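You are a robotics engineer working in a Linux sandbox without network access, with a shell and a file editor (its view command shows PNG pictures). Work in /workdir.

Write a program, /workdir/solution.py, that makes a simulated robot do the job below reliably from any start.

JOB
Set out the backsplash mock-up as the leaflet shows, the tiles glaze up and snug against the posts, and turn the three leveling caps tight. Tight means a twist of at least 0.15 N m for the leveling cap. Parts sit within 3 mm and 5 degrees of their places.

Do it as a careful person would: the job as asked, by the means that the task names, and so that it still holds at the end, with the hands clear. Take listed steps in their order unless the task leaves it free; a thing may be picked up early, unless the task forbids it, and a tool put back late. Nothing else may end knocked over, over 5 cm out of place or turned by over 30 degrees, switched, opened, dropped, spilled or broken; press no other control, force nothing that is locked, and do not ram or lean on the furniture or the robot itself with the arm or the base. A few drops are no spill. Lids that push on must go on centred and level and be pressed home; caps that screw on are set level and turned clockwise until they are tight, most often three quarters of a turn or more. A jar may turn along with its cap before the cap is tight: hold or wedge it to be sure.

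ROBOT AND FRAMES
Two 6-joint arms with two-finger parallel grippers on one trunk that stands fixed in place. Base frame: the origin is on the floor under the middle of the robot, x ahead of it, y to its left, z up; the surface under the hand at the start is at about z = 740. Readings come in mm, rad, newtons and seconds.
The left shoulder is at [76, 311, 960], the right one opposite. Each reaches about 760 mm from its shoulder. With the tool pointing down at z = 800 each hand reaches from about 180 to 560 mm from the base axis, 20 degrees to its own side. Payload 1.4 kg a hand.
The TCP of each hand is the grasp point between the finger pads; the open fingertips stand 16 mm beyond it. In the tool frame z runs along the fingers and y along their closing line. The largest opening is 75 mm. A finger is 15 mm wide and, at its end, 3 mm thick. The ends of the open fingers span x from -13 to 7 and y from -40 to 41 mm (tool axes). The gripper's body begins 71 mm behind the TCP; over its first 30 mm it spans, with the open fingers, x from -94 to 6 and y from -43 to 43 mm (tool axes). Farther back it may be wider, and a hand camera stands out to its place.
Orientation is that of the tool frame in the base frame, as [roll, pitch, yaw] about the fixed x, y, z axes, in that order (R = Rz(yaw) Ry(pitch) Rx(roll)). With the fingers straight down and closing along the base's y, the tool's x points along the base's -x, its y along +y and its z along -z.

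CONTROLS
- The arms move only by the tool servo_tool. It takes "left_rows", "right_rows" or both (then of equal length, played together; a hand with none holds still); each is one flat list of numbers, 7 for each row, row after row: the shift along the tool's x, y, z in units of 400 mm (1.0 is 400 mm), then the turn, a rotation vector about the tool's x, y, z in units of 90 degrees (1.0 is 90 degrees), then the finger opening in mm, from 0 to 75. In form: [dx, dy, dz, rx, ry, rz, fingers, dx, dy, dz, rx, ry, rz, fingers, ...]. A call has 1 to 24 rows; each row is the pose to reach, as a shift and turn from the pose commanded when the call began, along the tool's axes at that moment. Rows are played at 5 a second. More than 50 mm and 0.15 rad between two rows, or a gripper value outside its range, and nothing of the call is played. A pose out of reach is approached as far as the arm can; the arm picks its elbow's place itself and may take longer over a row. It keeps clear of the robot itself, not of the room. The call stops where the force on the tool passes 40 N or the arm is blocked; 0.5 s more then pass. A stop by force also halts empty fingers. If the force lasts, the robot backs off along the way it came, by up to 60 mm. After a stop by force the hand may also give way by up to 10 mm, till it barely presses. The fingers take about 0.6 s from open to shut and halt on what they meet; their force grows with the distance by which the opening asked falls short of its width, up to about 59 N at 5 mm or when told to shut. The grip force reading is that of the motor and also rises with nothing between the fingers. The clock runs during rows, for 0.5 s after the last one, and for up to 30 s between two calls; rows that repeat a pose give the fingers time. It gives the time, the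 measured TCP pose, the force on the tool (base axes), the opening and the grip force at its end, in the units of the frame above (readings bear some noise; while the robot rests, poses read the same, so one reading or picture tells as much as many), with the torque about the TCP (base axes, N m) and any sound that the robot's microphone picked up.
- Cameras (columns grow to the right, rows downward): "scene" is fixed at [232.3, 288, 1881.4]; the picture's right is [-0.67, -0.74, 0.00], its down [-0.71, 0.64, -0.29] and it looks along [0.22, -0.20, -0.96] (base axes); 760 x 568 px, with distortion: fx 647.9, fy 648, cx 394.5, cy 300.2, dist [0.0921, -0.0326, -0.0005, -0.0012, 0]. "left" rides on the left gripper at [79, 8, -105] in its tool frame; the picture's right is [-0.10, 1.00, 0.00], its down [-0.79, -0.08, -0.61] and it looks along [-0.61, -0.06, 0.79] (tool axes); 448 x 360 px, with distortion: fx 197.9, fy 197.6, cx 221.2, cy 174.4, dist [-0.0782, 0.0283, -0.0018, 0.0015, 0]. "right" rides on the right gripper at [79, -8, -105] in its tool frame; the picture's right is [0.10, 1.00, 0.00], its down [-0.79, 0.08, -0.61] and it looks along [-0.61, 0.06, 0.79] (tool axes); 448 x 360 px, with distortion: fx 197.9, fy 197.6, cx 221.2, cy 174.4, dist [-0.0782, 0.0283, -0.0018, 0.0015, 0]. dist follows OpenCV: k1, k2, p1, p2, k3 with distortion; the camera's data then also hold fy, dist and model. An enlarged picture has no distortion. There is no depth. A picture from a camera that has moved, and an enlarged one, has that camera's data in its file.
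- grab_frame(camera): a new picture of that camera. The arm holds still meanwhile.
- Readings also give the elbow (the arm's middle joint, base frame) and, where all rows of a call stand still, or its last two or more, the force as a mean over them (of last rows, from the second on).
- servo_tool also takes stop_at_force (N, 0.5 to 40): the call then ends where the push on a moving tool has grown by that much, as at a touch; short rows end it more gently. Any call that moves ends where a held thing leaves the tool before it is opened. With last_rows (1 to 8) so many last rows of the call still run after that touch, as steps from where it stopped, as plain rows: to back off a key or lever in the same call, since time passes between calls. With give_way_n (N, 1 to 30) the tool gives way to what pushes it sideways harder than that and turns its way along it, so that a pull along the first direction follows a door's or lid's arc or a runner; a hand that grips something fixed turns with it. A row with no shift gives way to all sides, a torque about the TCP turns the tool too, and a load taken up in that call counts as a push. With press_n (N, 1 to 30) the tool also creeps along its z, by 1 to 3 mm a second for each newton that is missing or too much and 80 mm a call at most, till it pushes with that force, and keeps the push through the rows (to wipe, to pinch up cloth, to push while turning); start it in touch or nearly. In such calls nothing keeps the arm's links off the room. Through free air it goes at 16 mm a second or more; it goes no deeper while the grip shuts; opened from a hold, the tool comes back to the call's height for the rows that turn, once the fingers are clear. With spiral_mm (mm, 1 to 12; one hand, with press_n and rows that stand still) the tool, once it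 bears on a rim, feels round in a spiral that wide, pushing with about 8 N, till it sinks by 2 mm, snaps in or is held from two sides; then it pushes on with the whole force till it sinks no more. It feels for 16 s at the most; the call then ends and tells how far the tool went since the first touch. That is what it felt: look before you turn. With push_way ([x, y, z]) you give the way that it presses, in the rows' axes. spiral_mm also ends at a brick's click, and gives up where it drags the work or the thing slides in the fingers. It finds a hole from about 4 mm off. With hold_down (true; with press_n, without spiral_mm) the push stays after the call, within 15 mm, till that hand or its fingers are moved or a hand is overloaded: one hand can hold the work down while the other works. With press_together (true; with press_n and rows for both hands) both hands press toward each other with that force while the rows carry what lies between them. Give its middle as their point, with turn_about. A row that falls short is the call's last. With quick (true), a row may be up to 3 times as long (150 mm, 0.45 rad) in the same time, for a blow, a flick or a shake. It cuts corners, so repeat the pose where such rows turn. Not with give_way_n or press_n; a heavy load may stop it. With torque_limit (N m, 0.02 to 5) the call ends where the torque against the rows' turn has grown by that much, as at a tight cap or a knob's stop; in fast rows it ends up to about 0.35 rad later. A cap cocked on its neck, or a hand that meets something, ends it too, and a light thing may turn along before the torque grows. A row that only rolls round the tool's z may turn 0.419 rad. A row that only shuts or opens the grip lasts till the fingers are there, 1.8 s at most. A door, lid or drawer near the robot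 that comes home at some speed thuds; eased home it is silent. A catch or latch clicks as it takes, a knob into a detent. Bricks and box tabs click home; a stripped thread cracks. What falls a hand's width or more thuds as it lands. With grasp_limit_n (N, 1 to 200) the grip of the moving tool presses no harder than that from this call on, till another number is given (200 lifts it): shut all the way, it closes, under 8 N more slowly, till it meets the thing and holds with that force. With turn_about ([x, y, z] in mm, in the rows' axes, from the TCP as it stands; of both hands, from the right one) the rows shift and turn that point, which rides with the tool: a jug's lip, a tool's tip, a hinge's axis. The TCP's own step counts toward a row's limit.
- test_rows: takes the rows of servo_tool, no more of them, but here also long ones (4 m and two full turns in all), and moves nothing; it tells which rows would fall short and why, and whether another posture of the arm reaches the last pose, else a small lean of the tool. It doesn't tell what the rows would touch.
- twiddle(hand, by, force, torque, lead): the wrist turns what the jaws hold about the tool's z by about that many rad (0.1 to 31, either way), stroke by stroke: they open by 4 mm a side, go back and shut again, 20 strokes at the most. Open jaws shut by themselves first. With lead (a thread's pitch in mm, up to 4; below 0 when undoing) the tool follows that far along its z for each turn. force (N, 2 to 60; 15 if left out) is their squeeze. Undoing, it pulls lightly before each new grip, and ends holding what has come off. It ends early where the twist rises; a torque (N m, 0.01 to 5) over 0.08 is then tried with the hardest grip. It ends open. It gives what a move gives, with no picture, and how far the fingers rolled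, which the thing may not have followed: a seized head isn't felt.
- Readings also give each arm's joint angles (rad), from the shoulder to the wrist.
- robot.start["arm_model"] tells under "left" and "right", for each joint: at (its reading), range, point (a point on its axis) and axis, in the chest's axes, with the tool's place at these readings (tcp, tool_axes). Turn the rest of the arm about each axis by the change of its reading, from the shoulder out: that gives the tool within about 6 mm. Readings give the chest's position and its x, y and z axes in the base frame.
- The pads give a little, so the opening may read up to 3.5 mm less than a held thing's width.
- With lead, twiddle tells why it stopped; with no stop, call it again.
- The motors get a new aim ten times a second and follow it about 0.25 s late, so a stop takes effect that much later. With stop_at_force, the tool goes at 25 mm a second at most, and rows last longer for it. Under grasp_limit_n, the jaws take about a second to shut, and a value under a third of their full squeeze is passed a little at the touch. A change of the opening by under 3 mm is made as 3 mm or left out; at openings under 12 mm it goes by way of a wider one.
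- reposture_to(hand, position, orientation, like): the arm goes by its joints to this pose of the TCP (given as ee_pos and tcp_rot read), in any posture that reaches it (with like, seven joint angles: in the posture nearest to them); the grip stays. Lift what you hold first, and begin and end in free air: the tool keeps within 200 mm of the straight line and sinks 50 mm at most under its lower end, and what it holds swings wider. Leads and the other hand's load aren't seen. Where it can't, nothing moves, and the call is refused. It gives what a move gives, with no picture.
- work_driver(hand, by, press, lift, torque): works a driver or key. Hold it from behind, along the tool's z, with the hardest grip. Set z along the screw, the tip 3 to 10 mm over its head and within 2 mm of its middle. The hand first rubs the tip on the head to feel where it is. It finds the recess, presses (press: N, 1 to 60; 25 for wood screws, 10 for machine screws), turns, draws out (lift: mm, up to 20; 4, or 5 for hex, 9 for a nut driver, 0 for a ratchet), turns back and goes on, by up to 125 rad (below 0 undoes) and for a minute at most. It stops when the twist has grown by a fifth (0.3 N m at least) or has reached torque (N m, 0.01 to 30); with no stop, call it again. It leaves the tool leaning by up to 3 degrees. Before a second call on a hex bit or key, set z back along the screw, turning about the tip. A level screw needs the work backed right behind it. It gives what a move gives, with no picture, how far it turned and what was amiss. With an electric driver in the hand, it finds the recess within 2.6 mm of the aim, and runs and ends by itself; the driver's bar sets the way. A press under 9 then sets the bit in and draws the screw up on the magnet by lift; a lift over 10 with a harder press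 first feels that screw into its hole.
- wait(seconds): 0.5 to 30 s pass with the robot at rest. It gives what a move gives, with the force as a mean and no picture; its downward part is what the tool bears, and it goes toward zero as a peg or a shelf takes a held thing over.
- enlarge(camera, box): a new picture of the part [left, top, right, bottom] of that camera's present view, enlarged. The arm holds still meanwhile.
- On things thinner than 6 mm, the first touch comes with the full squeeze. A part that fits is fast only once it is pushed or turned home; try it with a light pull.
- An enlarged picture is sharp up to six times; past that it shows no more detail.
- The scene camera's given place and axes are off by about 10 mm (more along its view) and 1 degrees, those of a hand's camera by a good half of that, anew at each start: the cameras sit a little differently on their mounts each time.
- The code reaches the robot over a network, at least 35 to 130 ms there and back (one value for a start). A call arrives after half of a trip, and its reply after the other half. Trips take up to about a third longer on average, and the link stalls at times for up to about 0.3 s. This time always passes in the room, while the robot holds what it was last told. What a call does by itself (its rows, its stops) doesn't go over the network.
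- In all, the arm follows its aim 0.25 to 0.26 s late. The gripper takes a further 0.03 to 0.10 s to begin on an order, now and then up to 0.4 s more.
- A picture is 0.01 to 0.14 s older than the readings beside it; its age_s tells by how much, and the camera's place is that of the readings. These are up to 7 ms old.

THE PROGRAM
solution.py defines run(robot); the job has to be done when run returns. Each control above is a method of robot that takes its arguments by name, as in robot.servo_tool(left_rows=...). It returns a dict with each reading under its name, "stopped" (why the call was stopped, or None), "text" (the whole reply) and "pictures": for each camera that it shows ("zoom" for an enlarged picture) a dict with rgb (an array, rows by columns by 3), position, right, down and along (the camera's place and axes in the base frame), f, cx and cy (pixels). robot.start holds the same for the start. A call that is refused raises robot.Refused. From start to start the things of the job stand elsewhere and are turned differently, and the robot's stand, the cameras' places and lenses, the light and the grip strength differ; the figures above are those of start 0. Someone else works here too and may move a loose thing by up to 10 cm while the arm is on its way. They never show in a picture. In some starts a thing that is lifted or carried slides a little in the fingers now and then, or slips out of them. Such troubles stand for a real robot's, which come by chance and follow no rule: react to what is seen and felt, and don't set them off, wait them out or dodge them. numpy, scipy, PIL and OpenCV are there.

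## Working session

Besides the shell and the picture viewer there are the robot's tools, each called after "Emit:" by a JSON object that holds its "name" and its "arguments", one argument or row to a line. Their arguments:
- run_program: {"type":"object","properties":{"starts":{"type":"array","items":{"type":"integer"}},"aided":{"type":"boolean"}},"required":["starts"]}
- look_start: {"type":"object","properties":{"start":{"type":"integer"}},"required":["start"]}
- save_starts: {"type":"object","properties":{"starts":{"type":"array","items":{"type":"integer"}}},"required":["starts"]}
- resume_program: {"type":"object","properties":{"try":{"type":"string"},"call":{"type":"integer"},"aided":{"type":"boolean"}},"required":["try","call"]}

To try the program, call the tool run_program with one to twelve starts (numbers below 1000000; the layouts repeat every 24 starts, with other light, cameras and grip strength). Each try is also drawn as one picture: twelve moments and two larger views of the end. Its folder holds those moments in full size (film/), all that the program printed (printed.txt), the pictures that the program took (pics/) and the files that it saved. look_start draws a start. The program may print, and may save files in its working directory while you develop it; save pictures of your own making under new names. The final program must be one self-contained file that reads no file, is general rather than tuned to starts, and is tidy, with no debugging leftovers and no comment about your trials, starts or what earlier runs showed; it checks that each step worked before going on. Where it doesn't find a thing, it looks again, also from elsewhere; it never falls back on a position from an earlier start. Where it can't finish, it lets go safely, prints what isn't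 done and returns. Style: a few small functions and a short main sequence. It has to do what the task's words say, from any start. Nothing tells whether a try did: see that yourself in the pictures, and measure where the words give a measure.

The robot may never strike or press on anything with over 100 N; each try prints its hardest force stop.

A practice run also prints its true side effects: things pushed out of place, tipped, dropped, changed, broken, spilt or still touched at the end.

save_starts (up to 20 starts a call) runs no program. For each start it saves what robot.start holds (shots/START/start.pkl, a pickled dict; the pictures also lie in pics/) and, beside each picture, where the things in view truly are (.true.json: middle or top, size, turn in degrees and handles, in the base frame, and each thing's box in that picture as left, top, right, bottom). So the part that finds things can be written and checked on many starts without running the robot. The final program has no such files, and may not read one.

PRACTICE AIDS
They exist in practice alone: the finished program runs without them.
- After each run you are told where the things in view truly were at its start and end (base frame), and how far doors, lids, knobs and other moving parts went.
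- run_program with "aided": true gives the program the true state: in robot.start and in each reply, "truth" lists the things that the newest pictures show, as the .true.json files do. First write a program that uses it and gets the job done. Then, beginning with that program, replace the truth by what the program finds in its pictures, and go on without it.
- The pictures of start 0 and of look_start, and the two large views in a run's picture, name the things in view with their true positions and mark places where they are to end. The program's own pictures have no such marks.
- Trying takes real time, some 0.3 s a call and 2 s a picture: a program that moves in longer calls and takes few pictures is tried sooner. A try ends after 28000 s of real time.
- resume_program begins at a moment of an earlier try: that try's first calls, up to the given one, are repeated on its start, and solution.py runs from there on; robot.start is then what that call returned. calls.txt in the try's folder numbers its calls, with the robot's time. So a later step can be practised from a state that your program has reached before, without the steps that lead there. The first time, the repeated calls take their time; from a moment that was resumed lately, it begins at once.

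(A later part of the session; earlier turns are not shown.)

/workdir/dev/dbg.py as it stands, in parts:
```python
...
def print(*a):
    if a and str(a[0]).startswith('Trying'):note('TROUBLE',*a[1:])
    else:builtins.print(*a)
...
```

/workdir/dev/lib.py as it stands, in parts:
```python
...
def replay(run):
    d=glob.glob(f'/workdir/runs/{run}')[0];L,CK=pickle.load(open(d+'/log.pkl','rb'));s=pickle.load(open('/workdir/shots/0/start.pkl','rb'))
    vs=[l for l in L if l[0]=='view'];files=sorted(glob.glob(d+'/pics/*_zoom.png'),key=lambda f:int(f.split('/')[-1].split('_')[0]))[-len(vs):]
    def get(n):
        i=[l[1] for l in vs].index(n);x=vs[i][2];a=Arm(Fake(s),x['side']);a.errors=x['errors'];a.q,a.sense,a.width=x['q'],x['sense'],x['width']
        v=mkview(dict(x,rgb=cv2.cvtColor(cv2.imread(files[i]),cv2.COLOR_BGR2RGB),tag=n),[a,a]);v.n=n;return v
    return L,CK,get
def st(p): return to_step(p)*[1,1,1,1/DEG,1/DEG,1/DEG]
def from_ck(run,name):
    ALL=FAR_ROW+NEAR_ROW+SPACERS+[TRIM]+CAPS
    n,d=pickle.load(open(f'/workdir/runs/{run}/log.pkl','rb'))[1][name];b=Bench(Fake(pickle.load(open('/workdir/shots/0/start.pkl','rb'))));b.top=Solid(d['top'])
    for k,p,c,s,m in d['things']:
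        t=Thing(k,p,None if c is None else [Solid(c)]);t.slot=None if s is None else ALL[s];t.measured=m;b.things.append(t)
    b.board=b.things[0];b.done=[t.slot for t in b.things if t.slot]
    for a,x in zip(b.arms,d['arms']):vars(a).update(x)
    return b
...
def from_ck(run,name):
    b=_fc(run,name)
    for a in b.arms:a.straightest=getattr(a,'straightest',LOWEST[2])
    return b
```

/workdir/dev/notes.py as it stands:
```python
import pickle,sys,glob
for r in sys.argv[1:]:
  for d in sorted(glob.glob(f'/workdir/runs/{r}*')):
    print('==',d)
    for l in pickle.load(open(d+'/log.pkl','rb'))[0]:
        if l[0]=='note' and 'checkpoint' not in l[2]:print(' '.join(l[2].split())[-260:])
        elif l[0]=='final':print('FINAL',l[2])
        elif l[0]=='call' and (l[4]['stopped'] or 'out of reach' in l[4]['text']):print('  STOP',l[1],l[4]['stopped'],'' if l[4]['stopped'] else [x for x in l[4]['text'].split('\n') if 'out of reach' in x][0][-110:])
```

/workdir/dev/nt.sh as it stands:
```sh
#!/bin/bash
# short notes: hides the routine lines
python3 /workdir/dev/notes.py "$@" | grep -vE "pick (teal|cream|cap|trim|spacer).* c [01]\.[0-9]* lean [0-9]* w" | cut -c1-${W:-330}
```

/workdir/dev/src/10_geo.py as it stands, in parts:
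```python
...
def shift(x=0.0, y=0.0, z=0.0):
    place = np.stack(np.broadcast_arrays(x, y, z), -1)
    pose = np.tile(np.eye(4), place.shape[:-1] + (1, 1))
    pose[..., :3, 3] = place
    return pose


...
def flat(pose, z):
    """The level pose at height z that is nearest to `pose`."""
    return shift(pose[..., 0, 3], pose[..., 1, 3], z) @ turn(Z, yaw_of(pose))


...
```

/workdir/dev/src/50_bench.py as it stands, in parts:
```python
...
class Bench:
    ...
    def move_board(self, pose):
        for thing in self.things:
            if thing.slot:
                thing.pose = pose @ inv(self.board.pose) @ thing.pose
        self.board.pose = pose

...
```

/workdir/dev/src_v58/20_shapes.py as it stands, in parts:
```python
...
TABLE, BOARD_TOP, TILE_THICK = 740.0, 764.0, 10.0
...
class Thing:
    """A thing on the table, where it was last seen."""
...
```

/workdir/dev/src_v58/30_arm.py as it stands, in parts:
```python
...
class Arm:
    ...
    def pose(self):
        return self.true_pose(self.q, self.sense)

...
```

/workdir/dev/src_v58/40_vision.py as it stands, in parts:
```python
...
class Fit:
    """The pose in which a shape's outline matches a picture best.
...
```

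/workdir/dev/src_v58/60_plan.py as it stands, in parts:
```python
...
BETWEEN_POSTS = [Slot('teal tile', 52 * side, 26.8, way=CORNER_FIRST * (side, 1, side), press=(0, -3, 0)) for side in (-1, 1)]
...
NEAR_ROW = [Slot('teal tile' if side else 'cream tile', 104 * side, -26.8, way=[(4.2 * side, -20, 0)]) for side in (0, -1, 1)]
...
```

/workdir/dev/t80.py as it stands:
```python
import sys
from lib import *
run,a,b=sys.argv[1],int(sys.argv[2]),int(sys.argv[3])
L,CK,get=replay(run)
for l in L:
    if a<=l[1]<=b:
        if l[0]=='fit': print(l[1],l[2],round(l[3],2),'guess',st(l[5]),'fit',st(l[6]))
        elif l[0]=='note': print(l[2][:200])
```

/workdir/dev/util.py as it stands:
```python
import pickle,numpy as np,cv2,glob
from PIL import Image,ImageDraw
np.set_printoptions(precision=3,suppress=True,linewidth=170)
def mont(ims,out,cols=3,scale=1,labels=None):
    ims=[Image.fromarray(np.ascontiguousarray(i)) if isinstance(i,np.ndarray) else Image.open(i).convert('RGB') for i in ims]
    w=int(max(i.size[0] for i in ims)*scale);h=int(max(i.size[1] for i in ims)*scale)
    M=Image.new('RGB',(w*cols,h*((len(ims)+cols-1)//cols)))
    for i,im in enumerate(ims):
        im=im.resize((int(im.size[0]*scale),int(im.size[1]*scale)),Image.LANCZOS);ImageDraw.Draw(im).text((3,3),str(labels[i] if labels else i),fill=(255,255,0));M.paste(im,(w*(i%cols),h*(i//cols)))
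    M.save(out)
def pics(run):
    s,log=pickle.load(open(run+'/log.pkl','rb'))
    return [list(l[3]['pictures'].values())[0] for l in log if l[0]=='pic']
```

View /tmp/m.png

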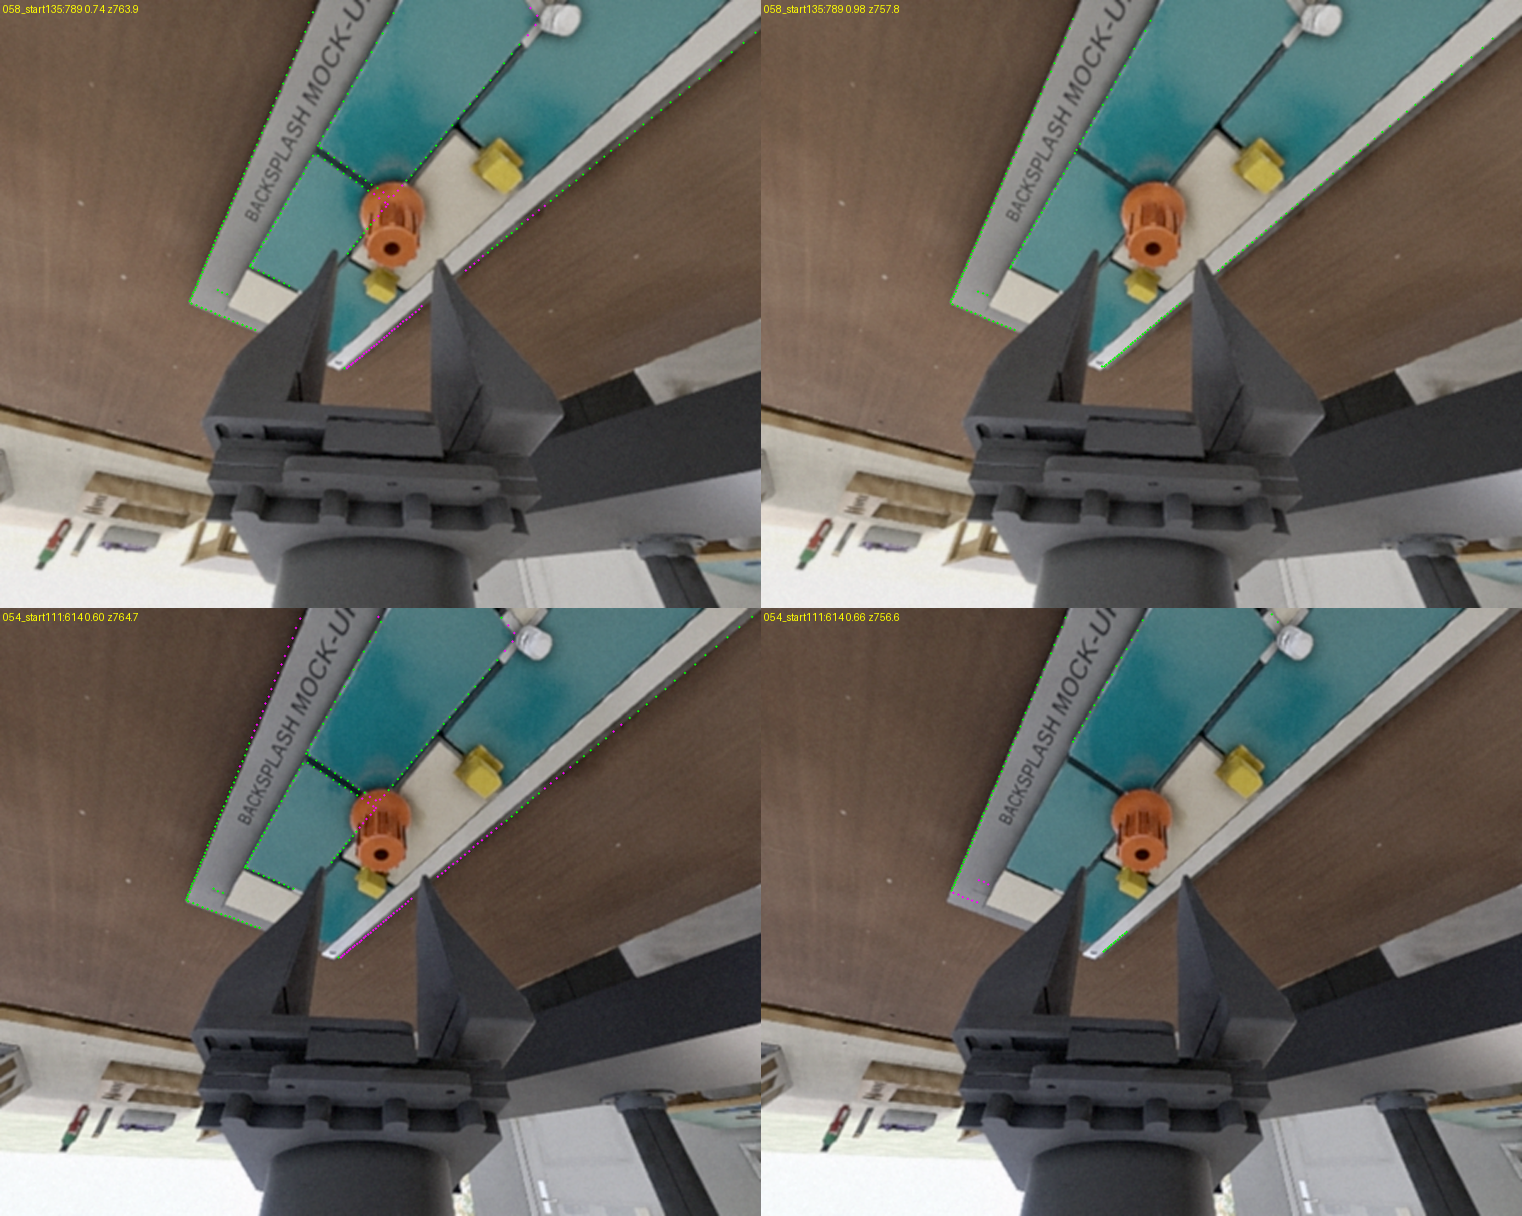

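```bash
cd /workdir/dev; cat > t81.py <<'E'
import sys
from lib import *
def trial(b,v,mode):
    screens=[t for t in b.things if t.slot]
    marks=[t for t in screens if t.slot in BETWEEN_POSTS]
    if mode>=1: screens=screens+[Thing('trim',b.board.pose@shift(y=-74))]
    if mode==2: marks=marks+[t for t in screens if t.slot in NEAR_ROW[1:]]
    return Fit(v,'board',b.board.pose,np.array([2,2,2,.006,.006,.008]),flat(v.tool,BOARD_TOP),screens,4,marks)
R=[]
for run in sys.argv[1:]:
    L,CK,get=replay(run)
    if '9' not in CK: continue
    b=from_ck(run,'9');n0=CK['9'][0]
    seen=set();out=[]
    for l in L:
        if l[0]=='fit' and l[2]=='board' and l[1]>n0 and l[1] not in seen and len(seen)<10:
            seen.add(l[1]);v=get(l[1]);r=[];row=[]
            g=flat(l[5],BOARD_TOP) if abs(l[5][2,3]-764)>2.5 else l[5]
            if abs(l[5][2,3]-764)>2.5: continue
            b.move_board(g);ref=flat(g,764)
            for mode in (0,1,2):
                f=trial(b,v,mode);s=st(inv(ref)@f.pose);r.append('%.2f %4.1f %4.1f z%4.1f r%4.1f'%(f.score,s[0],s[1],s[2],s[3]));row.append([f.score,*s])
            R.append(row);row=np.array(row)
            if row[:,0].min()<.78 or np.abs(row[1:,1:4]-row[0,1:4]).max()>.8:print(run[4:],l[1],v.arm.side[0],' | '.join(r))
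R=np.array(R);print(len(R));print('score<.7',(R[...,0]<.7).sum(0),'mean',R[...,0].mean(0));print('sd',R[...,1:].std(0));print('mean',R[...,1:].mean(0));print('diff sd',(R[:,1:,1:]-R[:,:1,1:]).std(0))
E
(python3 t81.py $(cd ../runs; ls -d 058_*) > /tmp/a.txt &) ; time python3 t81.py $(cd ../runs; ls -d 054_*) > /tmp/b.txt; sleep 5; cat /tmp/a.txt /tmp/b.txt
```

```text
start100 726 r 0.90  0.2 -0.0 z 0.3 r-0.3 | 0.88  0.2  0.3 z 0.0 r-0.2 | 0.88  0.1  0.8 z-0.3 r-0.4
start100 740 r 0.74  0.5  0.9 z 0.3 r-0.4 | 0.94  0.5  0.9 z 0.3 r-0.4 | 0.91  0.2  0.8 z-0.2 r-0.2
start100 839 r 0.80 -0.5 -1.1 z 0.6 r-0.7 | 0.79 -1.4 -0.5 z-0.3 r-0.4 | 0.79 -1.4 -1.0 z 0.1 r-0.4
start100 854 r 0.68  0.0  1.4 z-0.7 r-0.6 | 0.79  0.2  1.4 z-0.4 r-0.8 | 0.79 -0.7  1.1 z-0.7 r-0.7
start101 782 r 0.78  0.2  0.3 z 0.5 r-0.3 | 0.93  0.2  0.3 z 0.6 r-0.4 | 0.94  0.0  0.3 z 0.3 r-0.3
start101 875 r 0.79 -0.7 -0.2 z-0.4 r-0.4 | 0.78 -1.0 -0.2 z-0.6 r-0.3 | 0.77 -1.6  0.5 z-1.4 r-0.4
start101 877 r 0.82  0.6 -0.3 z-0.4 r-0.5 | 0.78  0.3 -0.2 z-0.8 r-0.4 | 0.77 -0.2  0.4 z-1.5 r-0.4
start101 890 r 0.74  0.1 -0.3 z-0.7 r-0.4 | 0.84  0.2 -0.3 z-0.6 r-0.5 | 0.82 -0.6 -0.5 z-1.0 r-0.4
start102 734 l 0.91 -0.1 -0.1 z 0.9 r-0.1 | 0.96 -0.0  0.7 z-0.2 r 0.0 | 0.87 -0.4 -0.8 z 1.5 r 0.0
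start102 738 l 0.89  0.4 -0.6 z 0.9 r-0.2 | 0.98  0.4  0.0 z-0.1 r-0.1 | 0.93  0.3 -1.0 z 1.0 r-0.0
start102 852 r 0.95  0.1 -0.4 z 0.5 r-0.1 | 0.93 -0.2  0.4 z-0.2 r-0.0 | 0.90 -0.1  0.7 z 0.4 r-0.0
start104 951 l 0.97 -2.4 -1.3 z-0.3 r-0.2 | 0.98 -2.4 -1.1 z-0.6 r-0.1 | 0.96 -0.8  0.2 z-2.5 r-0.0
start104 953 l 0.97 -0.3  0.1 z-0.1 r-0.3 | 0.97 -0.4  0.2 z-0.2 r-0.2 | 0.96  0.9  1.4 z-1.6 r-0.2
start104 1065 l 0.81 -0.6 -0.4 z 0.7 r-0.2 | 0.72 -1.2  0.1 z 0.2 r-0.1 | 0.72 -2.1  3.5 z-1.8 r-0.3
start104 1067 l 0.83  0.4 -0.4 z 0.7 r-0.1 | 0.75  0.0 -0.2 z 0.5 r-0.1 | 0.75 -1.3  3.5 z-1.6 r-0.2
start104 1180 r 0.97 -0.1  0.3 z 0.4 r-0.1 | 0.97 -0.1  0.3 z 0.4 r-0.1 | 0.95 -0.4  1.3 z-0.2 r-0.0
start104 1184 r 0.96  0.2 -0.7 z-0.6 r-0.1 | 0.97  0.2 -0.6 z-0.6 r-0.1 | 0.96 -0.1 -0.0 z-1.4 r-0.1
start105 1095 l 0.73  0.8 -0.3 z 0.0 r-0.1 | 0.97  0.8 -0.1 z-0.1 r-0.1 | 0.98  0.7 -0.3 z-0.1 r-0.0
start105 1099 l 0.73 -0.9  0.9 z-0.2 r-0.1 | 0.97 -0.9  0.9 z-0.2 r-0.1 | 0.98 -0.9  0.8 z-0.4 r-0.3
start105 1113 l 0.91 -0.4 -2.5 z 0.3 r-0.1 | 0.90 -1.1 -2.0 z-0.2 r 0.0 | 0.88 -1.7 -1.0 z-1.4 r 0.2
start111 597 r 0.93 -0.8  0.3 z 1.2 r-1.0 | 0.94 -1.0  0.8 z 0.6 r-0.9 | 0.90 -1.4  1.6 z-0.4 r-0.8
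start111 599 r 0.92 -0.6 -0.2 z 0.8 r-1.3 | 0.94 -0.8  0.3 z 0.2 r-1.2 | 0.93 -0.9  0.6 z-0.4 r-1.0
start111 614 r 0.65  0.6  0.7 z 0.3 r-1.3 | 0.81  0.8  0.7 z 0.6 r-1.4 | 0.85  0.4  0.6 z-0.1 r-1.2
start111 616 r 0.86 -0.2  0.0 z 0.6 r-1.1 | 0.94 -0.2  0.2 z 0.4 r-1.1 | 0.95 -0.2  0.4 z-0.2 r-0.9
start111 618 r 0.65  1.7  1.2 z 0.7 r-1.2 | 0.82  1.8  1.2 z 1.0 r-1.2 | 0.83  1.4  1.2 z 0.2 r-1.1
start95 909 r 0.97 -0.0  0.3 z-0.1 r-0.5 | 0.97  1.5 -0.6 z 1.8 r-0.6 | 0.97 -0.2  0.4 z-0.3 r-0.5
start95 1008 r 0.81 -0.5 -0.4 z 0.3 r-0.3 | 0.72 -0.7 -0.4 z 0.1 r-0.3 | 0.73 -0.5 -0.5 z 0.1 r-0.2
start95 1010 r 0.83  0.1 -0.1 z-0.4 r-0.3 | 0.75 -0.4  0.1 z-0.8 r-0.2 | 0.74  0.0 -0.2 z-0.6 r-0.3
start97 657 r 0.74 -0.2 -0.5 z-0.2 r 0.1 | 0.97 -0.2 -0.5 z-0.2 r 0.1 | 0.95 -0.4 -0.5 z-0.4 r 0.2
start97 755 r 0.83 -0.7 -1.1 z-1.2 r-0.2 | 0.77 -1.5 -0.9 z-2.0 r 0.1 | 0.76 -0.1 -1.5 z-0.6 r-0.1
start97 757 r 0.85 -0.9 -0.6 z-1.4 r-0.3 | 0.80 -1.6 -0.4 z-2.1 r-0.1 | 0.80  0.0 -1.0 z-0.7 r-0.2
start98 732 r 0.91 -1.2 -1.3 z-0.4 r-0.1 | 0.91 -1.4 -1.1 z-0.7 r-0.0 | 0.90 -1.6 -0.6 z-1.2 r-0.0
77
score<.7 [3 0 0] mean [0.89 0.91 0.9 ]
sd [[0.83 0.73 0.56 0.32 0.12 0.16]
 [0.91 0.68 0.6  0.32 0.14 0.14]
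 [0.91 0.9  0.69 0.31 0.17 0.22]]
mean [[-0.02 -0.02 -0.03 -0.23  0.04 -0.  ]
 [-0.08  0.1  -0.17 -0.2   0.03 -0.03]
 [-0.15  0.34 -0.45 -0.2   0.04 -0.04]]
diff sd [[0.27 0.23 0.38 0.07 0.07 0.1 ]
 [0.48 0.72 0.6  0.13 0.14 0.24]]
real	1m22.256s
user	1m20.310s
sys	0m0.386s
```

```bash
cd /workdir/dev; sleep 10; cat /tmp/a.txt | cut -c1-140; ./nt.sh 058_start119 | cut -c1-200 | sed -n 1,200p | grep -n -i "trouble\|look_again\|examine\|checkpoint\|drag" | head -50
```

```text
start107 644 r 0.96  0.1  0.3 z-0.1 r-0.3 | 0.98 -0.1  0.5 z-0.4 r-0.2 | 0.98 -0.4  1.0 z-0.9 r-0.2
start108 703 r 0.69  0.5  0.0 z 0.5 r-0.0 | 0.97  0.7 -0.1 z 0.7 r-0.1 | 0.96 -0.1  0.2 z-0.2 r 0.1
start114 826 r 0.92  0.5 -0.1 z-0.8 r-0.5 | 0.92  0.5 -0.1 z-0.8 r-0.5 | 0.96 -0.5 -1.0 z 0.8 r-0.2
start114 842 r 0.98 -0.2 -0.3 z 0.2 r-0.2 | 0.97 -1.4 -1.0 z 2.1 r-0.4 | 0.97  0.4  0.2 z-0.5 r-0.5
start114 1053 r 0.84  0.0  0.3 z 0.3 r-0.1 | 0.84  0.0  0.3 z 0.3 r-0.1 | 0.80  1.4 -0.1 z-1.0 r 0.3
start114 1057 r 0.82  0.4  0.1 z 1.1 r-0.2 | 0.82  0.4  0.1 z 1.1 r-0.2 | 0.81  1.9 -0.3 z-0.3 r 0.2
start116 1105 r 0.94  1.3 -0.9 z 0.8 r-0.0 | 0.98  1.2 -0.7 z 0.5 r 0.0 | 0.93  0.7  0.2 z-0.3 r-0.0
start116 1107 r 0.98  0.7  0.6 z 0.3 r-0.1 | 0.98  0.7  0.6 z 0.2 r-0.1 | 0.92  0.0  1.3 z-0.6 r-0.1
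start116 1119 r 0.89  0.2  0.1 z 0.7 r-0.0 | 0.97  0.3  0.0 z 0.9 r-0.1 | 0.89 -0.5  0.3 z-0.2 r-0.0
start120 806 r 0.69 -1.5  1.3 z-0.3 r-0.3 | 0.52 -2.0  1.6 z-0.8 r-0.2 | 0.54 -1.9  1.5 z-0.7 r-0.2
start120 808 r 0.71 -0.3  1.0 z-0.5 r-0.2 | 0.59 -0.3  1.1 z-0.5 r-0.2 | 0.71 -0.3  1.0 z-0.6 r-0.3
start120 811 r 0.73 -1.1 -0.1 z-0.4 r-0.4 | 0.68 -1.7  0.2 z-1.0 r-0.3 | 0.65 -1.5  0.1 z-0.8 r-0.3
start120 930 r 0.90  1.9  1.3 z-0.8 r-0.4 | 0.96  0.7  1.7 z-1.3 r-0.1 | 0.98  2.3  0.7 z-0.4 r-0.2
start120 936 r 0.86 -0.5 -1.2 z-0.7 r-0.6 | 0.96 -1.1 -1.0 z-1.0 r-0.4 | 0.97  0.2 -2.0 z-0.1 r-0.4
start120 952 l 0.95 -0.0 -0.3 z-0.0 r-0.6 | 0.96 -0.5  0.0 z-0.9 r-0.5 | 0.97 -0.4 -0.2 z-0.4 r-0.4
start120 1056 r 0.97  0.9 -0.5 z 0.1 r-0.6 | 0.97  0.8 -0.2 z-0.2 r-0.5 | 0.95  0.6  0.4 z-0.9 r-0.5
start120 1060 r 0.97  0.5 -0.3 z 0.6 r-0.5 | 0.97  0.4  0.0 z 0.3 r-0.5 | 0.95  0.2  0.7 z-0.5 r-0.4
start123 1004 r 0.86 -1.2 -0.1 z-0.5 r-0.3 | 0.78 -1.2 -0.2 z-0.5 r-0.3 | 0.79 -0.2  0.9 z-2.2 r-0.0
start127 862 r 0.84 -0.9 -0.8 z-0.6 r-0.0 | 0.75 -1.0 -0.7 z-0.7 r 0.0 | 0.75 -1.3 -0.3 z-1.5 r 0.2
start128 818 l 0.92 -1.7 -0.5 z-0.0 r-0.2 | 0.90 -1.7 -0.8 z 0.4 r-0.3 | 0.81 -1.0  0.8 z-0.8 r-0.3
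start128 822 l 0.86  0.3 -0.1 z 0.6 r-0.1 | 0.88  0.4  0.5 z 0.2 r-0.1 | 0.86  0.4  0.9 z 0.3 r-0.4
start128 835 l 0.96  0.7 -0.2 z 0.7 r 0.0 | 0.93  1.0 -0.6 z 1.7 r-0.1 | 0.98  0.0  0.2 z-0.7 r 0.0
start130 703 l 0.96  0.3 -0.4 z 0.1 r 0.1 | 0.99  0.2 -0.1 z-0.2 r 0.1 | 0.95  0.4  0.4 z-1.0 r 0.3
start130 799 l 0.84 -0.2 -0.7 z 0.3 r-0.1 | 0.79 -0.6 -0.2 z-0.2 r-0.0 | 0.77 -0.5  0.3 z-0.5 r 0.1
start130 803 l 0.84 -0.5 -0.0 z 1.0 r-0.1 | 0.77 -0.9  0.6 z 0.3 r-0.0 | 0.78 -0.8  1.4 z-0.2 r 0.1
start133 613 r 0.98 -2.0  1.9 z 0.3 r-0.5 | 0.92  0.3  0.1 z 3.4 r-0.1 | 0.97 -1.7  1.7 z 0.5 r-0.2
start133 615 r 0.96 -0.5 -0.1 z-0.4 r-0.8 | 0.99 -1.3  0.3 z-1.5 r-0.5 | 0.96  0.0 -0.6 z 0.1 r-0.5
start133 751 l 0.96 -0.4 -0.5 z 0.1 r-0.5 | 0.98 -0.5 -0.3 z-0.4 r-0.4 | 0.97 -0.6 -0.3 z-0.8 r-0.2
start135 773 r 0.75  0.2  0.8 z-0.0 r-0.3 | 0.93  0.1  0.8 z-0.3 r-0.2 | 0.92 -0.2  0.7 z-0.7 r-0.2
start135 775 r 0.69 -0.7 -0.0 z 0.3 r-0.4 | 0.89 -0.6 -0.0 z 0.3 r-0.5 | 0.88 -1.2 -0.1 z-0.5 r-0.3
87
score<.7 [3 3 2] mean [0.91 0.92 0.91]
sd [[0.84 0.67 0.52 0.23 0.14 0.14]
 [0.86 0.67 0.78 0.21 0.14 0.15]
 [0.9  0.72 0.54 0.22 0.14 0.17]]
mean [[-0.1  -0.   -0.05 -0.18  0.01 -0.01]
 [-0.17  0.04 -0.06 -0.17 -0.   -0.04]
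 [-0.08  0.25 -0.41 -0.14  0.01 -0.04]]
diff sd [[0.38 0.28 0.52 0.11 0.07 0.06]
 [0.42 0.41 0.5  0.16 0.12 0.16]]
4:[124 t241] drag teal tile l to [521.5 -3.4] got [519.8 -2.3]
6:[139 t265] drag teal tile l to [521.4 -3.6] got [518.7 -2.8]
8:[153 t286] drag teal tile l to [520.5 -3.8] got [518.9 -3.1]
10:[205 t382] drag teal tile l to [527.2 7.9] got [519.2 7.8]
12:[219 t403] drag teal tile l to [525. 7.4] got [522.8 9.5]
14:[233 t423] drag teal tile l to [524.9 6.1] got [523.3 7.2]
18:[297 t543] drag teal tile l to [513.7 18.5] got [512.3 20.8]
20:[309 t566] drag teal tile l to [513. 18.6] got [512.1 21.3]
22:[323 t592] drag teal tile l to [513.1 19.1] got [508.9 20.6]
27:[429 t787] drag teal tile l to [505.4 23.7] got [502.5 24. ]
33:[512 t954] drag half tile l to [503.3 98.5] got [495.1 95. ]
35:[528 t992] drag half tile r to [ 579.4 -462.7] got [ 575.6 -467.5]
38:[560 t1056] examine cream tile True [562.1 210.2] vs exp [10.2 -1.2 -2.3]
40:[571 t1078] TROUBLE the cream tile is not in the fingers
41:[585 t1133] examine cream tile False [461.3 -4.5] vs exp [-0. 0. -0.]
42:[609 t1189] look_again []
43:[635 t1234] look_again []
44:[662 t1286] look_again []
45:[689 t1337] look_again []
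46:[689 t1337] TROUBLE a cream tile cannot be found
47:[715 t1381] look_again []
48:[742 t1434] look_again []
49:[769 t1485] look_again []
50:[795 t1529] look_again []
51:[795 t1529] TROUBLE a cream tile cannot be found
52:[822 t1581] look_again []
53:[849 t1632] look_again []
54:[875 t1676] look_again []
55:[902 t1728] look_again []
56:[902 t1728] TROUBLE a cream tile cannot be found
57:[929 t1780] look_again [('half tile', array([ 434., -167.]))]
58:[955 t1824] look_again []
59:[982 t1876] look_again []
60:[1009 t1928] look_again []
61:[1009 t1928] TROUBLE a cream tile cannot be found
62:[1035 t1971] look_again []
63:[1062 t2024] look_again []
64:[1089 t2074] look_again []
65:[1115 t2118] look_again []
66:[1115 t2118] TROUBLE a cream tile cannot be found
67:[1142 t2170] look_again []
68:[1169 t2222] look_again []
69:[1195 t2265] look_again []
70:[1222 t2318] look_again []
71:[1222 t2318] TROUBLE a cream tile cannot be found
72:[1249 t2370] look_again []
73:[1275 t2413] look_again []
74:[1302 t2465] look_again []
75:[1329 t2516] look_again []
76:[1329 t2516] TROUBLE a cream tile cannot be found
```

```bash
cd /workdir/dev; cat src/60_plan.py
```

```text
# ---------------------------------------------------------------- planning

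class Slot:
    """Where a part belongs on the board, the offsets (x, y, yaw) through which it slides there, and the force that seats it."""

    def __init__(self, kind, x, y, z=0.0, yaw=0, way=((0, 0, 0),), press=(0, 0, 0)):
        self.kind, self.seat, self.press = kind, shift(x, y, z) @ turn(Z, yaw * DEG), press
        self.way = [shift(x + dx, y + dy) @ turn(Z, spin * DEG) @ shift(-x, -y) for dx, dy, spin in way]

    def __str__(self):
        return 'the %s at (%.0f, %.0f) on the board' % (self.kind, *self.seat[:2, 3])


# A full tile barely fits between two posts, so it enters corner first and is swung in along the middle post.
CORNER_FIRST = np.array([(6, 13, 4), (6, 6.5, 4), (-10, 6, 4), (-10, 0, 2), (-6, -1.5, 0)])
DIAGONAL = np.array([(5, 5, 0), (-1, -1, 0)])
BETWEEN_POSTS = [Slot('teal tile', 52 * side, 26.8, way=CORNER_FIRST * (side, 1, side), press=(0, -3, 0)) for side in (-1, 1)]
FAR_ROW = BETWEEN_POSTS + [Slot('half tile', 129.8 * side, 26.8, way=DIAGONAL * (side, 1, 1), press=(-2.5 * side, -2, 0))
                           for side in (-1, 1)]
NEAR_ROW = [Slot('teal tile' if side else 'cream tile', 104 * side, -26.8, way=[(4.2 * side, -20, 0)]) for side in (0, -1, 1)]
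SPACERS = [Slot('spacer', 52 * side, -30, 1.7, yaw=90) for side in (-1, 1)]
TRIM = Slot('trim', 0, PIN_Y)
CAPS = [Slot('cap', x, 0, TILE_THICK) for x in sorted(POSTS, key=abs)]
SLOTS = FAR_ROW + NEAR_ROW + SPACERS + [TRIM] + CAPS
HOVER, PUSH_GAP, PUSH_HEIGHT, TRAILING, JOINT_ROOM = 45.0, 8.0, 4.0, 2.0, 1.4
SWING = np.array([0, 1.5, -1.5, 0]) * DEG
PITCH, THREAD, FIRST_TURN, TIGHT = 3.0, 12.0, turn(Z, -60 * DEG), 0.15

# How each part is taken: the hand's turns and its shifts along the part, pairs of a sideways tilt and
# the height of the fingertips over the part's underside, and the openings for taking it and letting it go.
Grip = namedtuple('Grip', 'spins shifts stances wide narrow')
FULL_TILE = Grip((0, 180), (-30, -15, 0, 15, 30), [(0, 2.5)], 69, 61)
GRIPS = {
    'teal tile': FULL_TILE,
    'cream tile': FULL_TILE,
    'half tile': Grip((0, 90, 180, 270), (-12, -6, 0, 6, 12), [(0, 2.5)], 69, 60),
    'trim': Grip((0, 180), range(-80, 81, 20), [(0, 5.0), (12, 1.0), (-12, 1.0)], 32, 23),
    'spacer': Grip(np.add.outer((0, 180), (-60, -48, -36, -24, -12, 0, 12, 24, 36, 48, 60, 70, 80, 90, 100, 110)).ravel(), (0,), [(0, 13.0), (0, 17.0)], 32, 27),
    'cap': Grip(range(0, 360, 15), (0,), [(0, 15.0)], 46, 38),
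}
PINCH = shift(z=11)


def grasps(kind, leans=range(-30, 56, 5), shifts=None):
    """Tool poses in the part's frame, and what each of them costs."""
    grip = GRIPS[kind]
    spin, along, lean, stance = grid(grip.spins, shifts or grip.shifts, leans, range(len(grip.stances)))
    roll, height = np.array(grip.stances)[stance].T
    tools = turn(Z, spin * DEG) @ shift(along) @ turn(X, roll * DEG) @ turn(Y, -lean * DEG) @ DOWN @ inv(PINCH)
    tips = np.transpose(grid([FINGER[0, 1], FRONT], (-grip.wide / 2, grip.wide / 2), [TIP]))
    cost = np.abs(lean - 5) / 60 + np.abs(along) / 45 + (stance > 0)
    if kind == 'spacer':
        cost += np.abs(np.sin(spin * DEG)) + 3 * np.abs(np.sin(2 * spin * DEG))
    return shift(z=height - carry(tools, tips)[..., 2].min(-1)) @ tools, cost


def is_toppled(thing):
    return thing.kind in TOPPLED and thing.pose[Z, Z] < 0.9


def opening_for(thing):
    return GRIPS[thing.kind].wide + 9 * is_toppled(thing)


def squared(kind, tools):
    """The grasps as they are once the fingers have shut and turned the part flush with their faces."""
    closing = tools[..., :3, Y]
    flush = closing * (1, 1, 0) if kind == 'cap' else closing.round()
    swing = np.arcsin(np.cross(closing, flush / norm(flush, axis=-1, keepdims=True)))
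    middle = (tools @ PINCH)[..., :3, 3]
    return to_pose(np.concatenate([middle, swing], -1)) @ shift(*-middle.T) @ tools


def strain(arm, tools):
    """What it costs the arm to take up the poses: more where it has failed and near the limits of its joints, endless beyond.

    With a nearly straight elbow the joints' friction reads as a force that can stop the arm.
    """
    q = arm.joints(tools)
    room, elbow = slack(q), q[..., 2]
    cost = 3 * np.maximum(0.3 - room, 0) + (np.maximum(STIFF_ELBOW + 0.27 - elbow, 0) / 0.31) ** 3
    cost += sum(1.5 * np.exp(-np.square((q - posture) / 0.4).sum(-1)) for posture in arm.shunned)
    fine = (room > 0.05) & (slack(arm.joints(shift(z=HOVER) @ tools)) > 0.02)
    return np.where(fine & (body_gap(tools) > 8), cost, np.inf)


def effort(relief, arm, tools, opening):
    """The strain of the poses, and more where the hand comes near something."""
    cost = strain(arm, tools)
    fine = np.isfinite(cost)
    points = carry(tools[fine], hand_points(opening))
    cost[fine] += np.where(relief.clearance(points, 2) > -0.5, 0.6 * (relief.clearance(points, 7) < -0.5), np.inf)
    return cost


def symmetries(kind):
    return turn(Z, np.arange(0, 360, 15 if kind == 'cap' else 180) * DEG)


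def seatings(slot):
    """The poses, in the board's frame, in which a part can be brought to its slot, and their costs.

    For more reach a tile may be tilted about its edge at the posts.
    """
    spins, row = symmetries(slot.kind), np.sign(slot.seat[Y, 3])
    tilt, spin = grid((0, 5, 10, 15) if 'tile' in slot.kind else (0,), range(len(spins)))
    return slot.seat @ shift(y=-25 * row) @ turn(X, row * tilt * DEG) @ shift(y=25 * row) @ spins[spin], tilt / 6


def placing_costs(relief, arm, board, slot, tools):
    """The cost of each seating with each of the grasps."""
    seats, cost = seatings(slot)
    seats = shift(z=6 * (slot is TRIM) + 11 * (slot in CAPS)) @ seats
    stages = [slot.way[0] @ seats] + [seats] * (slot in FAR_ROW) + [seats @ FIRST_TURN] * (slot in CAPS)
    return cost[:, None] + np.max([effort(relief, arm, (board.pose @ stage)[:, None] @ tools, GRIPS[slot.kind].narrow)
                                   for stage in stages], 0)


def crowding(relief, top, thing, poses):
    """How near the thing comes to others in each pose on the table: 0 with room for the hand, endless with none."""
    points = carry(poses, thing.points)
    points[..., 2] = TABLE + 4
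    fine = (relief.clearance(points, 1) > 0) & (top.depth(points).min(1) > 20) & (points[..., 0].min(1) > 235)
    return np.where(fine, 2 * (relief.clearance(points, 12) < 0) + (relief.clearance(points, 28) < 0), np.inf)


def free_spots(relief, top, thing):
    """Poses on the table at which the thing can be put down for a new grasp."""
    x, y, yaw = grid(np.arange(290, 600, 40), np.arange(-480, 481, 40), np.arange(0, 180, 180 if thing.kind == 'cap' else 20))
    spots = shift(x, y, TABLE) @ turn(Z, yaw * DEG)
    return spots[crowding(relief, top, thing, spots) == 0]


Plan = namedtuple('Plan', 'cost thing arm grasp spot')


def plan_move(bench, thing, slot):
    """The best way to take the thing: to its slot, or to a spot from which it can go there.

    What can be dragged nearer is not taken at full stretch.
    """
    tools, cost = grasps(thing.kind)
    held, wide, relief = squared(thing.kind, tools), opening_for(thing), Relief(bench.all_but(thing))
    slanted = np.where(np.abs((thing.pose @ tools)[:, Z, Y]) > 0.35, np.inf, 0)
    taking = np.array([cost + slanted + effort(relief, arm, thing.pose @ tools, wide) for arm in bench.arms])
    if thing.kind not in TOPPLED:
        taking[np.array([arm.joints(thing.pose @ tools)[:, 2] < TAUT_ELBOW for arm in bench.arms])] = np.inf
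    askew = np.where((held * tools)[:, :3, Y].sum(1) < 0.9, np.inf, 0)
    placing = [askew + placing_costs(relief, arm, bench.board, slot, held).min(0) for arm in bench.arms]
    if np.min(placing) == np.inf:
        raise Trouble('no hand reaches the place of %s' % slot)
    plans = [Plan((take + place).min(), thing, arm, tools[(take + place).argmin()], None)
             for arm, take, place in zip(bench.arms, taking, placing)]
    if min(plan.cost for plan in plans) > 2.5 + np.min(taking) + np.min(cost + placing):
        spots = free_spots(relief, bench.top, thing)
        totals = sum(np.min([via(arm, spots, poses, costs) for arm, costs in zip(bench.arms, both)], 0)
                     for poses, both in ((held, taking), (tools, cost + placing)))
        for i in np.argsort(totals)[:min(12, np.isfinite(totals).sum())]:
            leaving, retaking = (np.array([effort(relief, arm, spots[i] @ poses, wide) for arm in bench.arms]) for poses in (held, tools))
            number, best = np.unravel_index((taking + leaving).argmin(), leaving.shape)
            total = 2 + (taking + leaving).min() + (retaking + cost + placing).min()
            plans.append(Plan(total, thing, bench.arms[number], tools[best], spots[i]))
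    if is_toppled(thing) and min(plan.cost for plan in plans) == np.inf:
        return plan_righting(bench, thing)
    return min(plans, key=lambda plan: plan.cost)


def via(arm, spots, tools, costs):
    """For each spot, the least cost of a grasp that also works there."""
    best = np.argsort(costs)[:min(24, np.isfinite(costs).sum())]
    if len(best) == 0 or len(spots) == 0:
        return np.full(len(spots), np.inf)
    return (strain(arm, spots[:, None] @ tools[best]) + costs[best]).min(1)


def plan_righting(bench, thing):
    """The best way to pinch a fallen part and put it down so far tipped up that it rights itself, or else better aligned for that."""
    relief, wide, top = Relief(bench.all_but(thing)), opening_for(thing), thing.pose[:3, Z]
    waist, stable = (20, 35) if thing.kind == 'cap' else (10, 50 if abs(thing.pose[Z, Y]) > 0.5 else 18)
    part = inv(shift(*thing.place + waist * top) @ turn(Z, np.arctan2(top[Y], top[X]))) @ thing.pose
    side, skew, lean, rise = grid((0, 180), (0, -20, 20, -40, 40, -70, 70, 90), range(-35, 56, 10), (1, 4))
    tools = inv(part) @ shift(z=rise) @ turn(Z, (side + skew) * DEG) @ turn(Y, -lean * DEG) @ DOWN @ inv(PINCH)
    places = np.unique(free_spots(relief, bench.top, thing)[:, :2, 3], axis=0)
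    tilt, plans = np.arccos(top[Z]) / DEG, []
    for arm in bench.arms:
        taking = np.abs(skew) / 10 + rise / 6 + effort(relief, arm, thing.pose @ tools, wide)
        near = places[np.argsort(norm(places - arm.base[:2, 3] - (370, 0), axis=1))[:8]]
        place, yaw, left = grid(range(len(near)), range(0, 360, 30), [*range(stable, 0, -10), tilt])
        spots = resting_on(TABLE, thing, shift(*near[place].T) @ turn(Z, yaw * DEG) @ turn(Y, (left - tilt) * DEG) @ part)
        outcome = np.where(left > stable, 12, 4 + left / stable) + np.cos(yaw * DEG)
        for i in np.argsort(taking)[:min(40, np.isfinite(taking).sum())]:
            total = taking[i] + outcome + effort(relief, arm, shift(z=2) @ spots @ squared(thing.kind, tools[i]), wide)
            total[(left != tilt) & (abs(skew[i]) > 30)] = np.inf
            plans.append(Plan(total.min(), thing, arm, tools[i], spots[total.argmin()]))
    return min(plans, key=lambda plan: plan.cost, default=Plan(np.inf, thing, None, None, None))


def fingertip_poses(arm, point):
    """Tool poses with the lowest corner of the shut fingers at a point, and their costs.

    The rubber of the fingertips only bears up to a lean of 45 degrees.
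    """
    away = point - arm.base[:3, 3]
    lean, spin = grid(np.arange(-10, 45, 6), np.arange(-108, 109, 18))
    tools = turn(Z, np.arctan2(away[1], away[0])) @ turn(Y, -lean * DEG) @ turn(Z, spin * DEG) @ DOWN
    tips = carry(tools, FINGER_EDGES[:4])
    weights = np.exp(-2 * tips[..., 2:])
    lowest = (tips * weights).sum(1) / weights.sum(1)
    lowest[:, 2] = tips[..., 2].min(1)
    return shift(*(point - lowest).T) @ tools, np.abs(lean) / 40 + np.abs(spin) / 400


def distances_to_go(bench, relief, thing, cell):
    """For a grid of shifts of the thing, the cost of dragging it on to where it is easy to take."""
    steps = np.arange(-25, 26) * cell
    poses = shift(*grid(steps, steps)) @ thing.pose
    toll = 1 + crowding(relief, bench.top, thing, poses)
    to_go = np.full(len(poses), np.inf)
    tools, cost = grasps(thing.kind, leans=(-5, 10, 25), shifts=(0,))
    to_go[toll < 5] = 6 * np.min([cost + effort(relief, arm, poses[toll < 5, None] @ tools, GRIPS[thing.kind].wide)
                                  for arm in bench.arms], (0, 2))
    to_go += 2 * toll
    to_go, toll = to_go.reshape(len(steps), -1), toll.reshape(len(steps), -1)
    for _ in steps:
        to_go = np.minimum(to_go, minimum_filter(to_go, 3) + toll)
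    return np.minimum(to_go, minimum_filter(to_go, 3) + 4)


def plan_drag(bench, thing, cell=20):
    """The best straight pull, with a fingertip on its top, for a thing that cannot be taken where it lies.

    The trim is pressed behind its middle line, so that it does not tip over.
    """
    relief = Relief(bench.all_but(thing))
    angles = yaw_of(thing.pose) + np.arange(24) * 15 * DEG
    ways = np.column_stack([np.cos(angles), np.sin(angles)])
    shifts = ways[:, None] * cell * np.arange(1, 21)[:, None]
    moves = shift(shifts[..., 0], shifts[..., 1])
    toll = 1 + crowding(relief, bench.top, thing, moves.reshape(-1, 4, 4) @ thing.pose).reshape(moves.shape[:2])
    left = distances_to_go(bench, relief, thing, cell)[tuple(np.moveaxis(np.int32((shifts / cell).round()) + 25, -1, 0))]
    route = (0.7 * toll.cumsum(1) + left) / 4
    size, best = thing.corners.max(0), Plan(np.inf, thing, None, None, None)
    spots = {(x * (size[0] - inset), y * max(size[1] - inset, 0), inset)
             for inset in (12, 7) for x in (-1, -0.5, 0, 0.5, 1) for y in (-1, 0, 1)}
    for x, y, inset in spots:
        point = carry(thing.pose, [(x, y, size[2])])[0]
        lever = (point - thing.place)[:2]
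        skew = (np.abs(ways @ (lever[1], -lever[0])) + np.maximum(-ways @ lever, 0)) / (20 + size[0] / 3) + (12 - inset) / 3
        for arm in bench.arms:
            tools, cost = fingertip_poses(arm, point)
            cost = cost + effort(relief, arm, tools, 0)
            for i in np.argsort(cost)[:min(3, np.isfinite(cost).sum())]:
                total = np.where(np.isfinite(route), 0.0, np.inf)
                total[total == 0] = effort(relief, arm, moves[total == 0] @ tools[i], 0)
                total = cost[i] + np.maximum.accumulate(total, 1) + route + skew[:, None]
                if total.min() < best.cost:
                    best = Plan(total.min(), thing, arm, inv(thing.pose) @ tools[i], moves.reshape(-1, 4, 4)[total.argmin()] @ thing.pose)
    if thing.kind == 'trim' and best.arm:
        way = (inv(thing.pose) @ best.spot)[:2, 3]
        return best._replace(grasp=shift(y=-TRAILING * way[Y] / norm(way)) @ best.grasp)
    return best


def plan_stroke(bench, thing, points, way, room=0):
    """The plan to draw a fingertip along the way, from the best of some points in the thing's frame.

    `room` is 1 where the thing rises ahead of the fingertip and -1 where it rises behind it.
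    """
    relief, move, plans = Relief(bench.all_but(thing)), shift(*way), []
    for arm in bench.arms:
        for point in carry(thing.pose, points):
            tools, cost = fingertip_poses(arm, point)
            cost = cost + np.maximum(effort(relief, arm, tools, 0), effort(relief, arm, move @ tools, 0))
            cost += np.maximum((room * (carry(tools, FINGER_EDGES[:64]) - point) @ way).max(1) / norm(way) - 5, 0)
            plans.append(Plan(cost.min() + arm.is_parked + norm(point - thing.place) / 100, thing, arm,
                              inv(thing.pose) @ tools[cost.argmin()], move @ thing.pose))
    return min(plans, key=lambda plan: plan.cost)


def plan_push(bench, tile, way):
    """The plan to stand the shut fingers behind a tile on the board, so that they push it that way as they open."""
    relief, plans = Relief(bench.all_but(tile)), []
    frame = tile.slot.seat @ turn(Z, np.arctan2(-way[X], way[Y]))
    aside, ahead = (inv(bench.board.pose @ frame) @ tile.pose)[:2, 3]
    spin, lean, roll = grid((0, 180), range(-30, 46, 5), (0, 6, 12, 18))
    stroke = PUSH_GAP - ahead
    tools, sinking = turn(Z, spin * DEG) @ turn(Y, -lean * DEG) @ DOWN, stroke * np.sin(roll * DEG)
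    tools = turn(X, -roll * DEG) @ turn(Z, TAPER * tools[:, X, Z]) @ tools
    tools = shift(z=PUSH_HEIGHT + 0.7 * sinking - carry(tools, FINGER_EDGES)[..., Z].min(1)) @ tools
    edges = carry(tools, FINGER_EDGES)
    low, high = (extreme(edges, axis=1, initial=start, where=edges[..., Z:] < TILE_THICK) for extreme, start in ((np.min, 99), (np.max, -99)))
    behind = ahead - tile.corners.max(0) @ np.abs(way) - PUSH_GAP
    tools = frame @ shift((aside - low[:, X] - high[:, X]) / 2, behind - high[:, Y]) @ tools
    for arm in bench.arms:
        cost = np.max([effort(relief, arm, bench.board.pose @ tools, opening) for opening in (0, 2 * stroke)], 0)
        cost += np.where(sinking < 4.5, np.abs(lean) / 12 + roll / 8, np.inf)
        plans.append(Plan(cost.min() + arm.is_parked / 2, tile, arm, tools[cost.argmin()], None))
    return min(plans, key=lambda plan: plan.cost)


def plan_turning(bench, cap):
    """The arm and its tool poses, in the frame of the cap's seat, for the longest clockwise stroke."""
    relief, plans = Relief(bench.all_but(cap)), []
    for lean in range(0, 46, 5):
        tools = turn(Z, -np.arange(72) * 10 * DEG) @ grasps('cap', leans=(lean,))[0][0]
        for arm in bench.arms:
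            cost = np.max([effort(relief, arm, bench.board.pose @ cap.slot.seat @ shift(z=z) @ tools, GRIPS['cap'].wide)
                           for z in (0, 12)], 0)
            for first, count in zip(*grid(range(36), range(4, 17))):
                total = cost[first:first + count].max() + lean / 50 + 12 / count + arm.is_parked / 3
                plans.append(Plan(total, cap, arm, tools[first:first + count], None))
    return min(plans, key=lambda plan: plan.cost)
```

```bash
cd /workdir/dev; ./nt.sh 058_start119 | cut -c1-170 | sed -n 1,42p; python3 t80.py 058_start119 80 600 | grep " board " | sed 's/guess.*fit/fit/' | awk 'NR%2==0' | cut -c1-100 | head -40
```

```text
== /workdir/runs/058_start119
[77 t145] boletetetetecrhahatrspspcacacabl
[114 t223] inspect teal tile [-52. 27.] [-0.9 4.1 0.1 0.4] true-me None
[124 t241] drag teal tile l to [521.5 -3.4] got [519.8 -2.3]
[127 t243] inspect teal tile [-52. 27.] [-1. 3.9 0. 0.4] true-me None
[139 t265] drag teal tile l to [521.4 -3.6] got [518.7 -2.8]
[142 t266] inspect teal tile [-52. 27.] [-1.3 3.4 -0. 0.5] true-me None
[153 t286] drag teal tile l to [520.5 -3.8] got [518.9 -3.1]
[194 t358] inspect teal tile [-52. 27.] [-1.2 3.2 0.3 1.9] true-me None
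[205 t382] drag teal tile l to [527.2 7.9] got [519.2 7.8]
[208 t384] inspect teal tile [-52. 27.] [-1.4 1.2 -0. 0.7] true-me None
[219 t403] drag teal tile l to [525. 7.4] got [522.8 9.5]
[222 t404] inspect teal tile [-52. 27.] [-0.3 1.5 -0.4 0.8] true-me None
[233 t423] drag teal tile l to [524.9 6.1] got [523.3 7.2]
[244 t441] held [0.7, 0.72] [0. 0. 0. 0. 0. 0.]
[259 t469] inspect teal tile [-52. 27.] [18.8 9.7 0.1 1.1] true-me None
[286 t520] inspect teal tile [-52. 27.] [-1.3 4.5 0.1 1.2] true-me None
[297 t543] drag teal tile l to [513.7 18.5] got [512.3 20.8]
[300 t548] inspect teal tile [-52. 27.] [-1.5 3.6 0.1 1.4] true-me None
[309 t566] drag teal tile l to [513. 18.6] got [512.1 21.3]
[312 t571] inspect teal tile [-52. 27.] [-1.6 3.6 0.1 1.3] true-me None
[323 t592] drag teal tile l to [513.1 19.1] got [508.9 20.6]
[339 t620] held [0.12, 0.5] [0. 0. 0. 0. 0. 0.]
[375 t690] held [0.1, 0.54] [0. 0. 0. 0. 0. 0.]
[394 t726] inspect teal tile [-52. 27.] [-0.2 9.5 0.1 1.2] true-me None
[418 t768] inspect teal tile [-52. 27.] [-1. 1.1 0. 0.3] true-me None
[429 t787] drag teal tile l to [505.4 23.7] got [502.5 24. ]
[432 t789] inspect teal tile [-52. 27.] [-1.1 0.6 0. -0.1] true-me None
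[465 t858] inspect teal tile [52. 27.] [ 0.2 0.4 0.2 -1. ] true-me None
[477 t883] pick half tile r c 2.96 lean 35 w 49.00 exp 50 [-1.1 0. -1.4 0. -0.2 0. ]
[480 t892] held [0.84] [-2. -0.1 -0.1 -0.2 -0.3 -0.1]
[500 t930] inspect half tile [-130. 27.] [-0.6 1.3 0.2 -0.4] true-me None
[512 t954] drag half tile l to [503.3 98.5] got [495.1 95. ]
[515 t959] inspect half tile [-130. 27.] [-0.4 0.9 0.3 -0.7] true-me None
[528 t992] drag half tile r to [ 579.4 -462.7] got [ 575.6 -467.5]
[538 t1012] pick half tile r c 0.34 lean 25 w 49.00 exp 50 [ 0.3 -0. 0.6 0. -0.2 -0. ]
[555 t1043] inspect half tile [130. 27.] [ 0.2 -0.6 0.3 -0.1] true-me None
[560 t1056] examine cream tile True [562.1 210.2] vs exp [10.2 -1.2 -2.3]
  STOP 571 stopped in row 12 (left hand): the held thing left the tool; the commanded pose is now the measured one 
[571 t1078] TROUBLE the cream tile is not in the fingers
[585 t1133] examine cream tile False [461.3 -4.5] vs exp [-0. 0. -0.]
[609 t1189] look_again []
113 board 0.92 fit [500.27 -58.61 764.19   0.09  -0.08 -84.58]
141 board 0.93 fit [499.94 -59.26 764.     0.01   0.03 -84.59]
190 board 0.93 fit [503.22 -46.37 763.84   0.02   0.09 -88.01]
207 board 0.94 fit [503.36 -46.8  764.63   0.1   -0.   -87.98]
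245 board 0.81 fit [492.15 -46.05 763.99   0.46  -0.37 -86.8 ]
258 board 0.7 fit [492.47 -39.08 761.3    0.85  -0.21 -86.5 ]
270 board 0.96 fit [490.65 -35.42 764.08   0.39  -0.08 -86.82]
299 board 0.79 fit [490.15 -36.25 763.92  -0.01  -0.07 -86.83]
340 board 0.6 fit [486.09 -36.53 764.61   0.42  -0.27 -86.78]
342 board 0.63 fit [485.1  -32.87 762.72   0.22   0.23 -86.82]
368 board 0.9 fit [485.21 -30.71 764.78   0.2    0.11 -86.84]
393 board 0.79 fit [484.99 -29.97 764.13   0.15  -0.1  -86.8 ]
417 board 0.79 fit [484.92 -30.44 763.99   0.09  -0.16 -86.85]
449 board 0.92 fit [484.02 -28.14 764.56   0.25  -0.15 -86.69]
481 board 0.86 fit [483.68 -29.6  764.41   0.52   0.03 -87.17]
514 board 0.91 fit [484.99 -30.86 763.94  -0.21  -0.   -86.76]
554 board 0.92 fit [485.05 -29.9  763.91  -0.28   0.03 -86.75]
```

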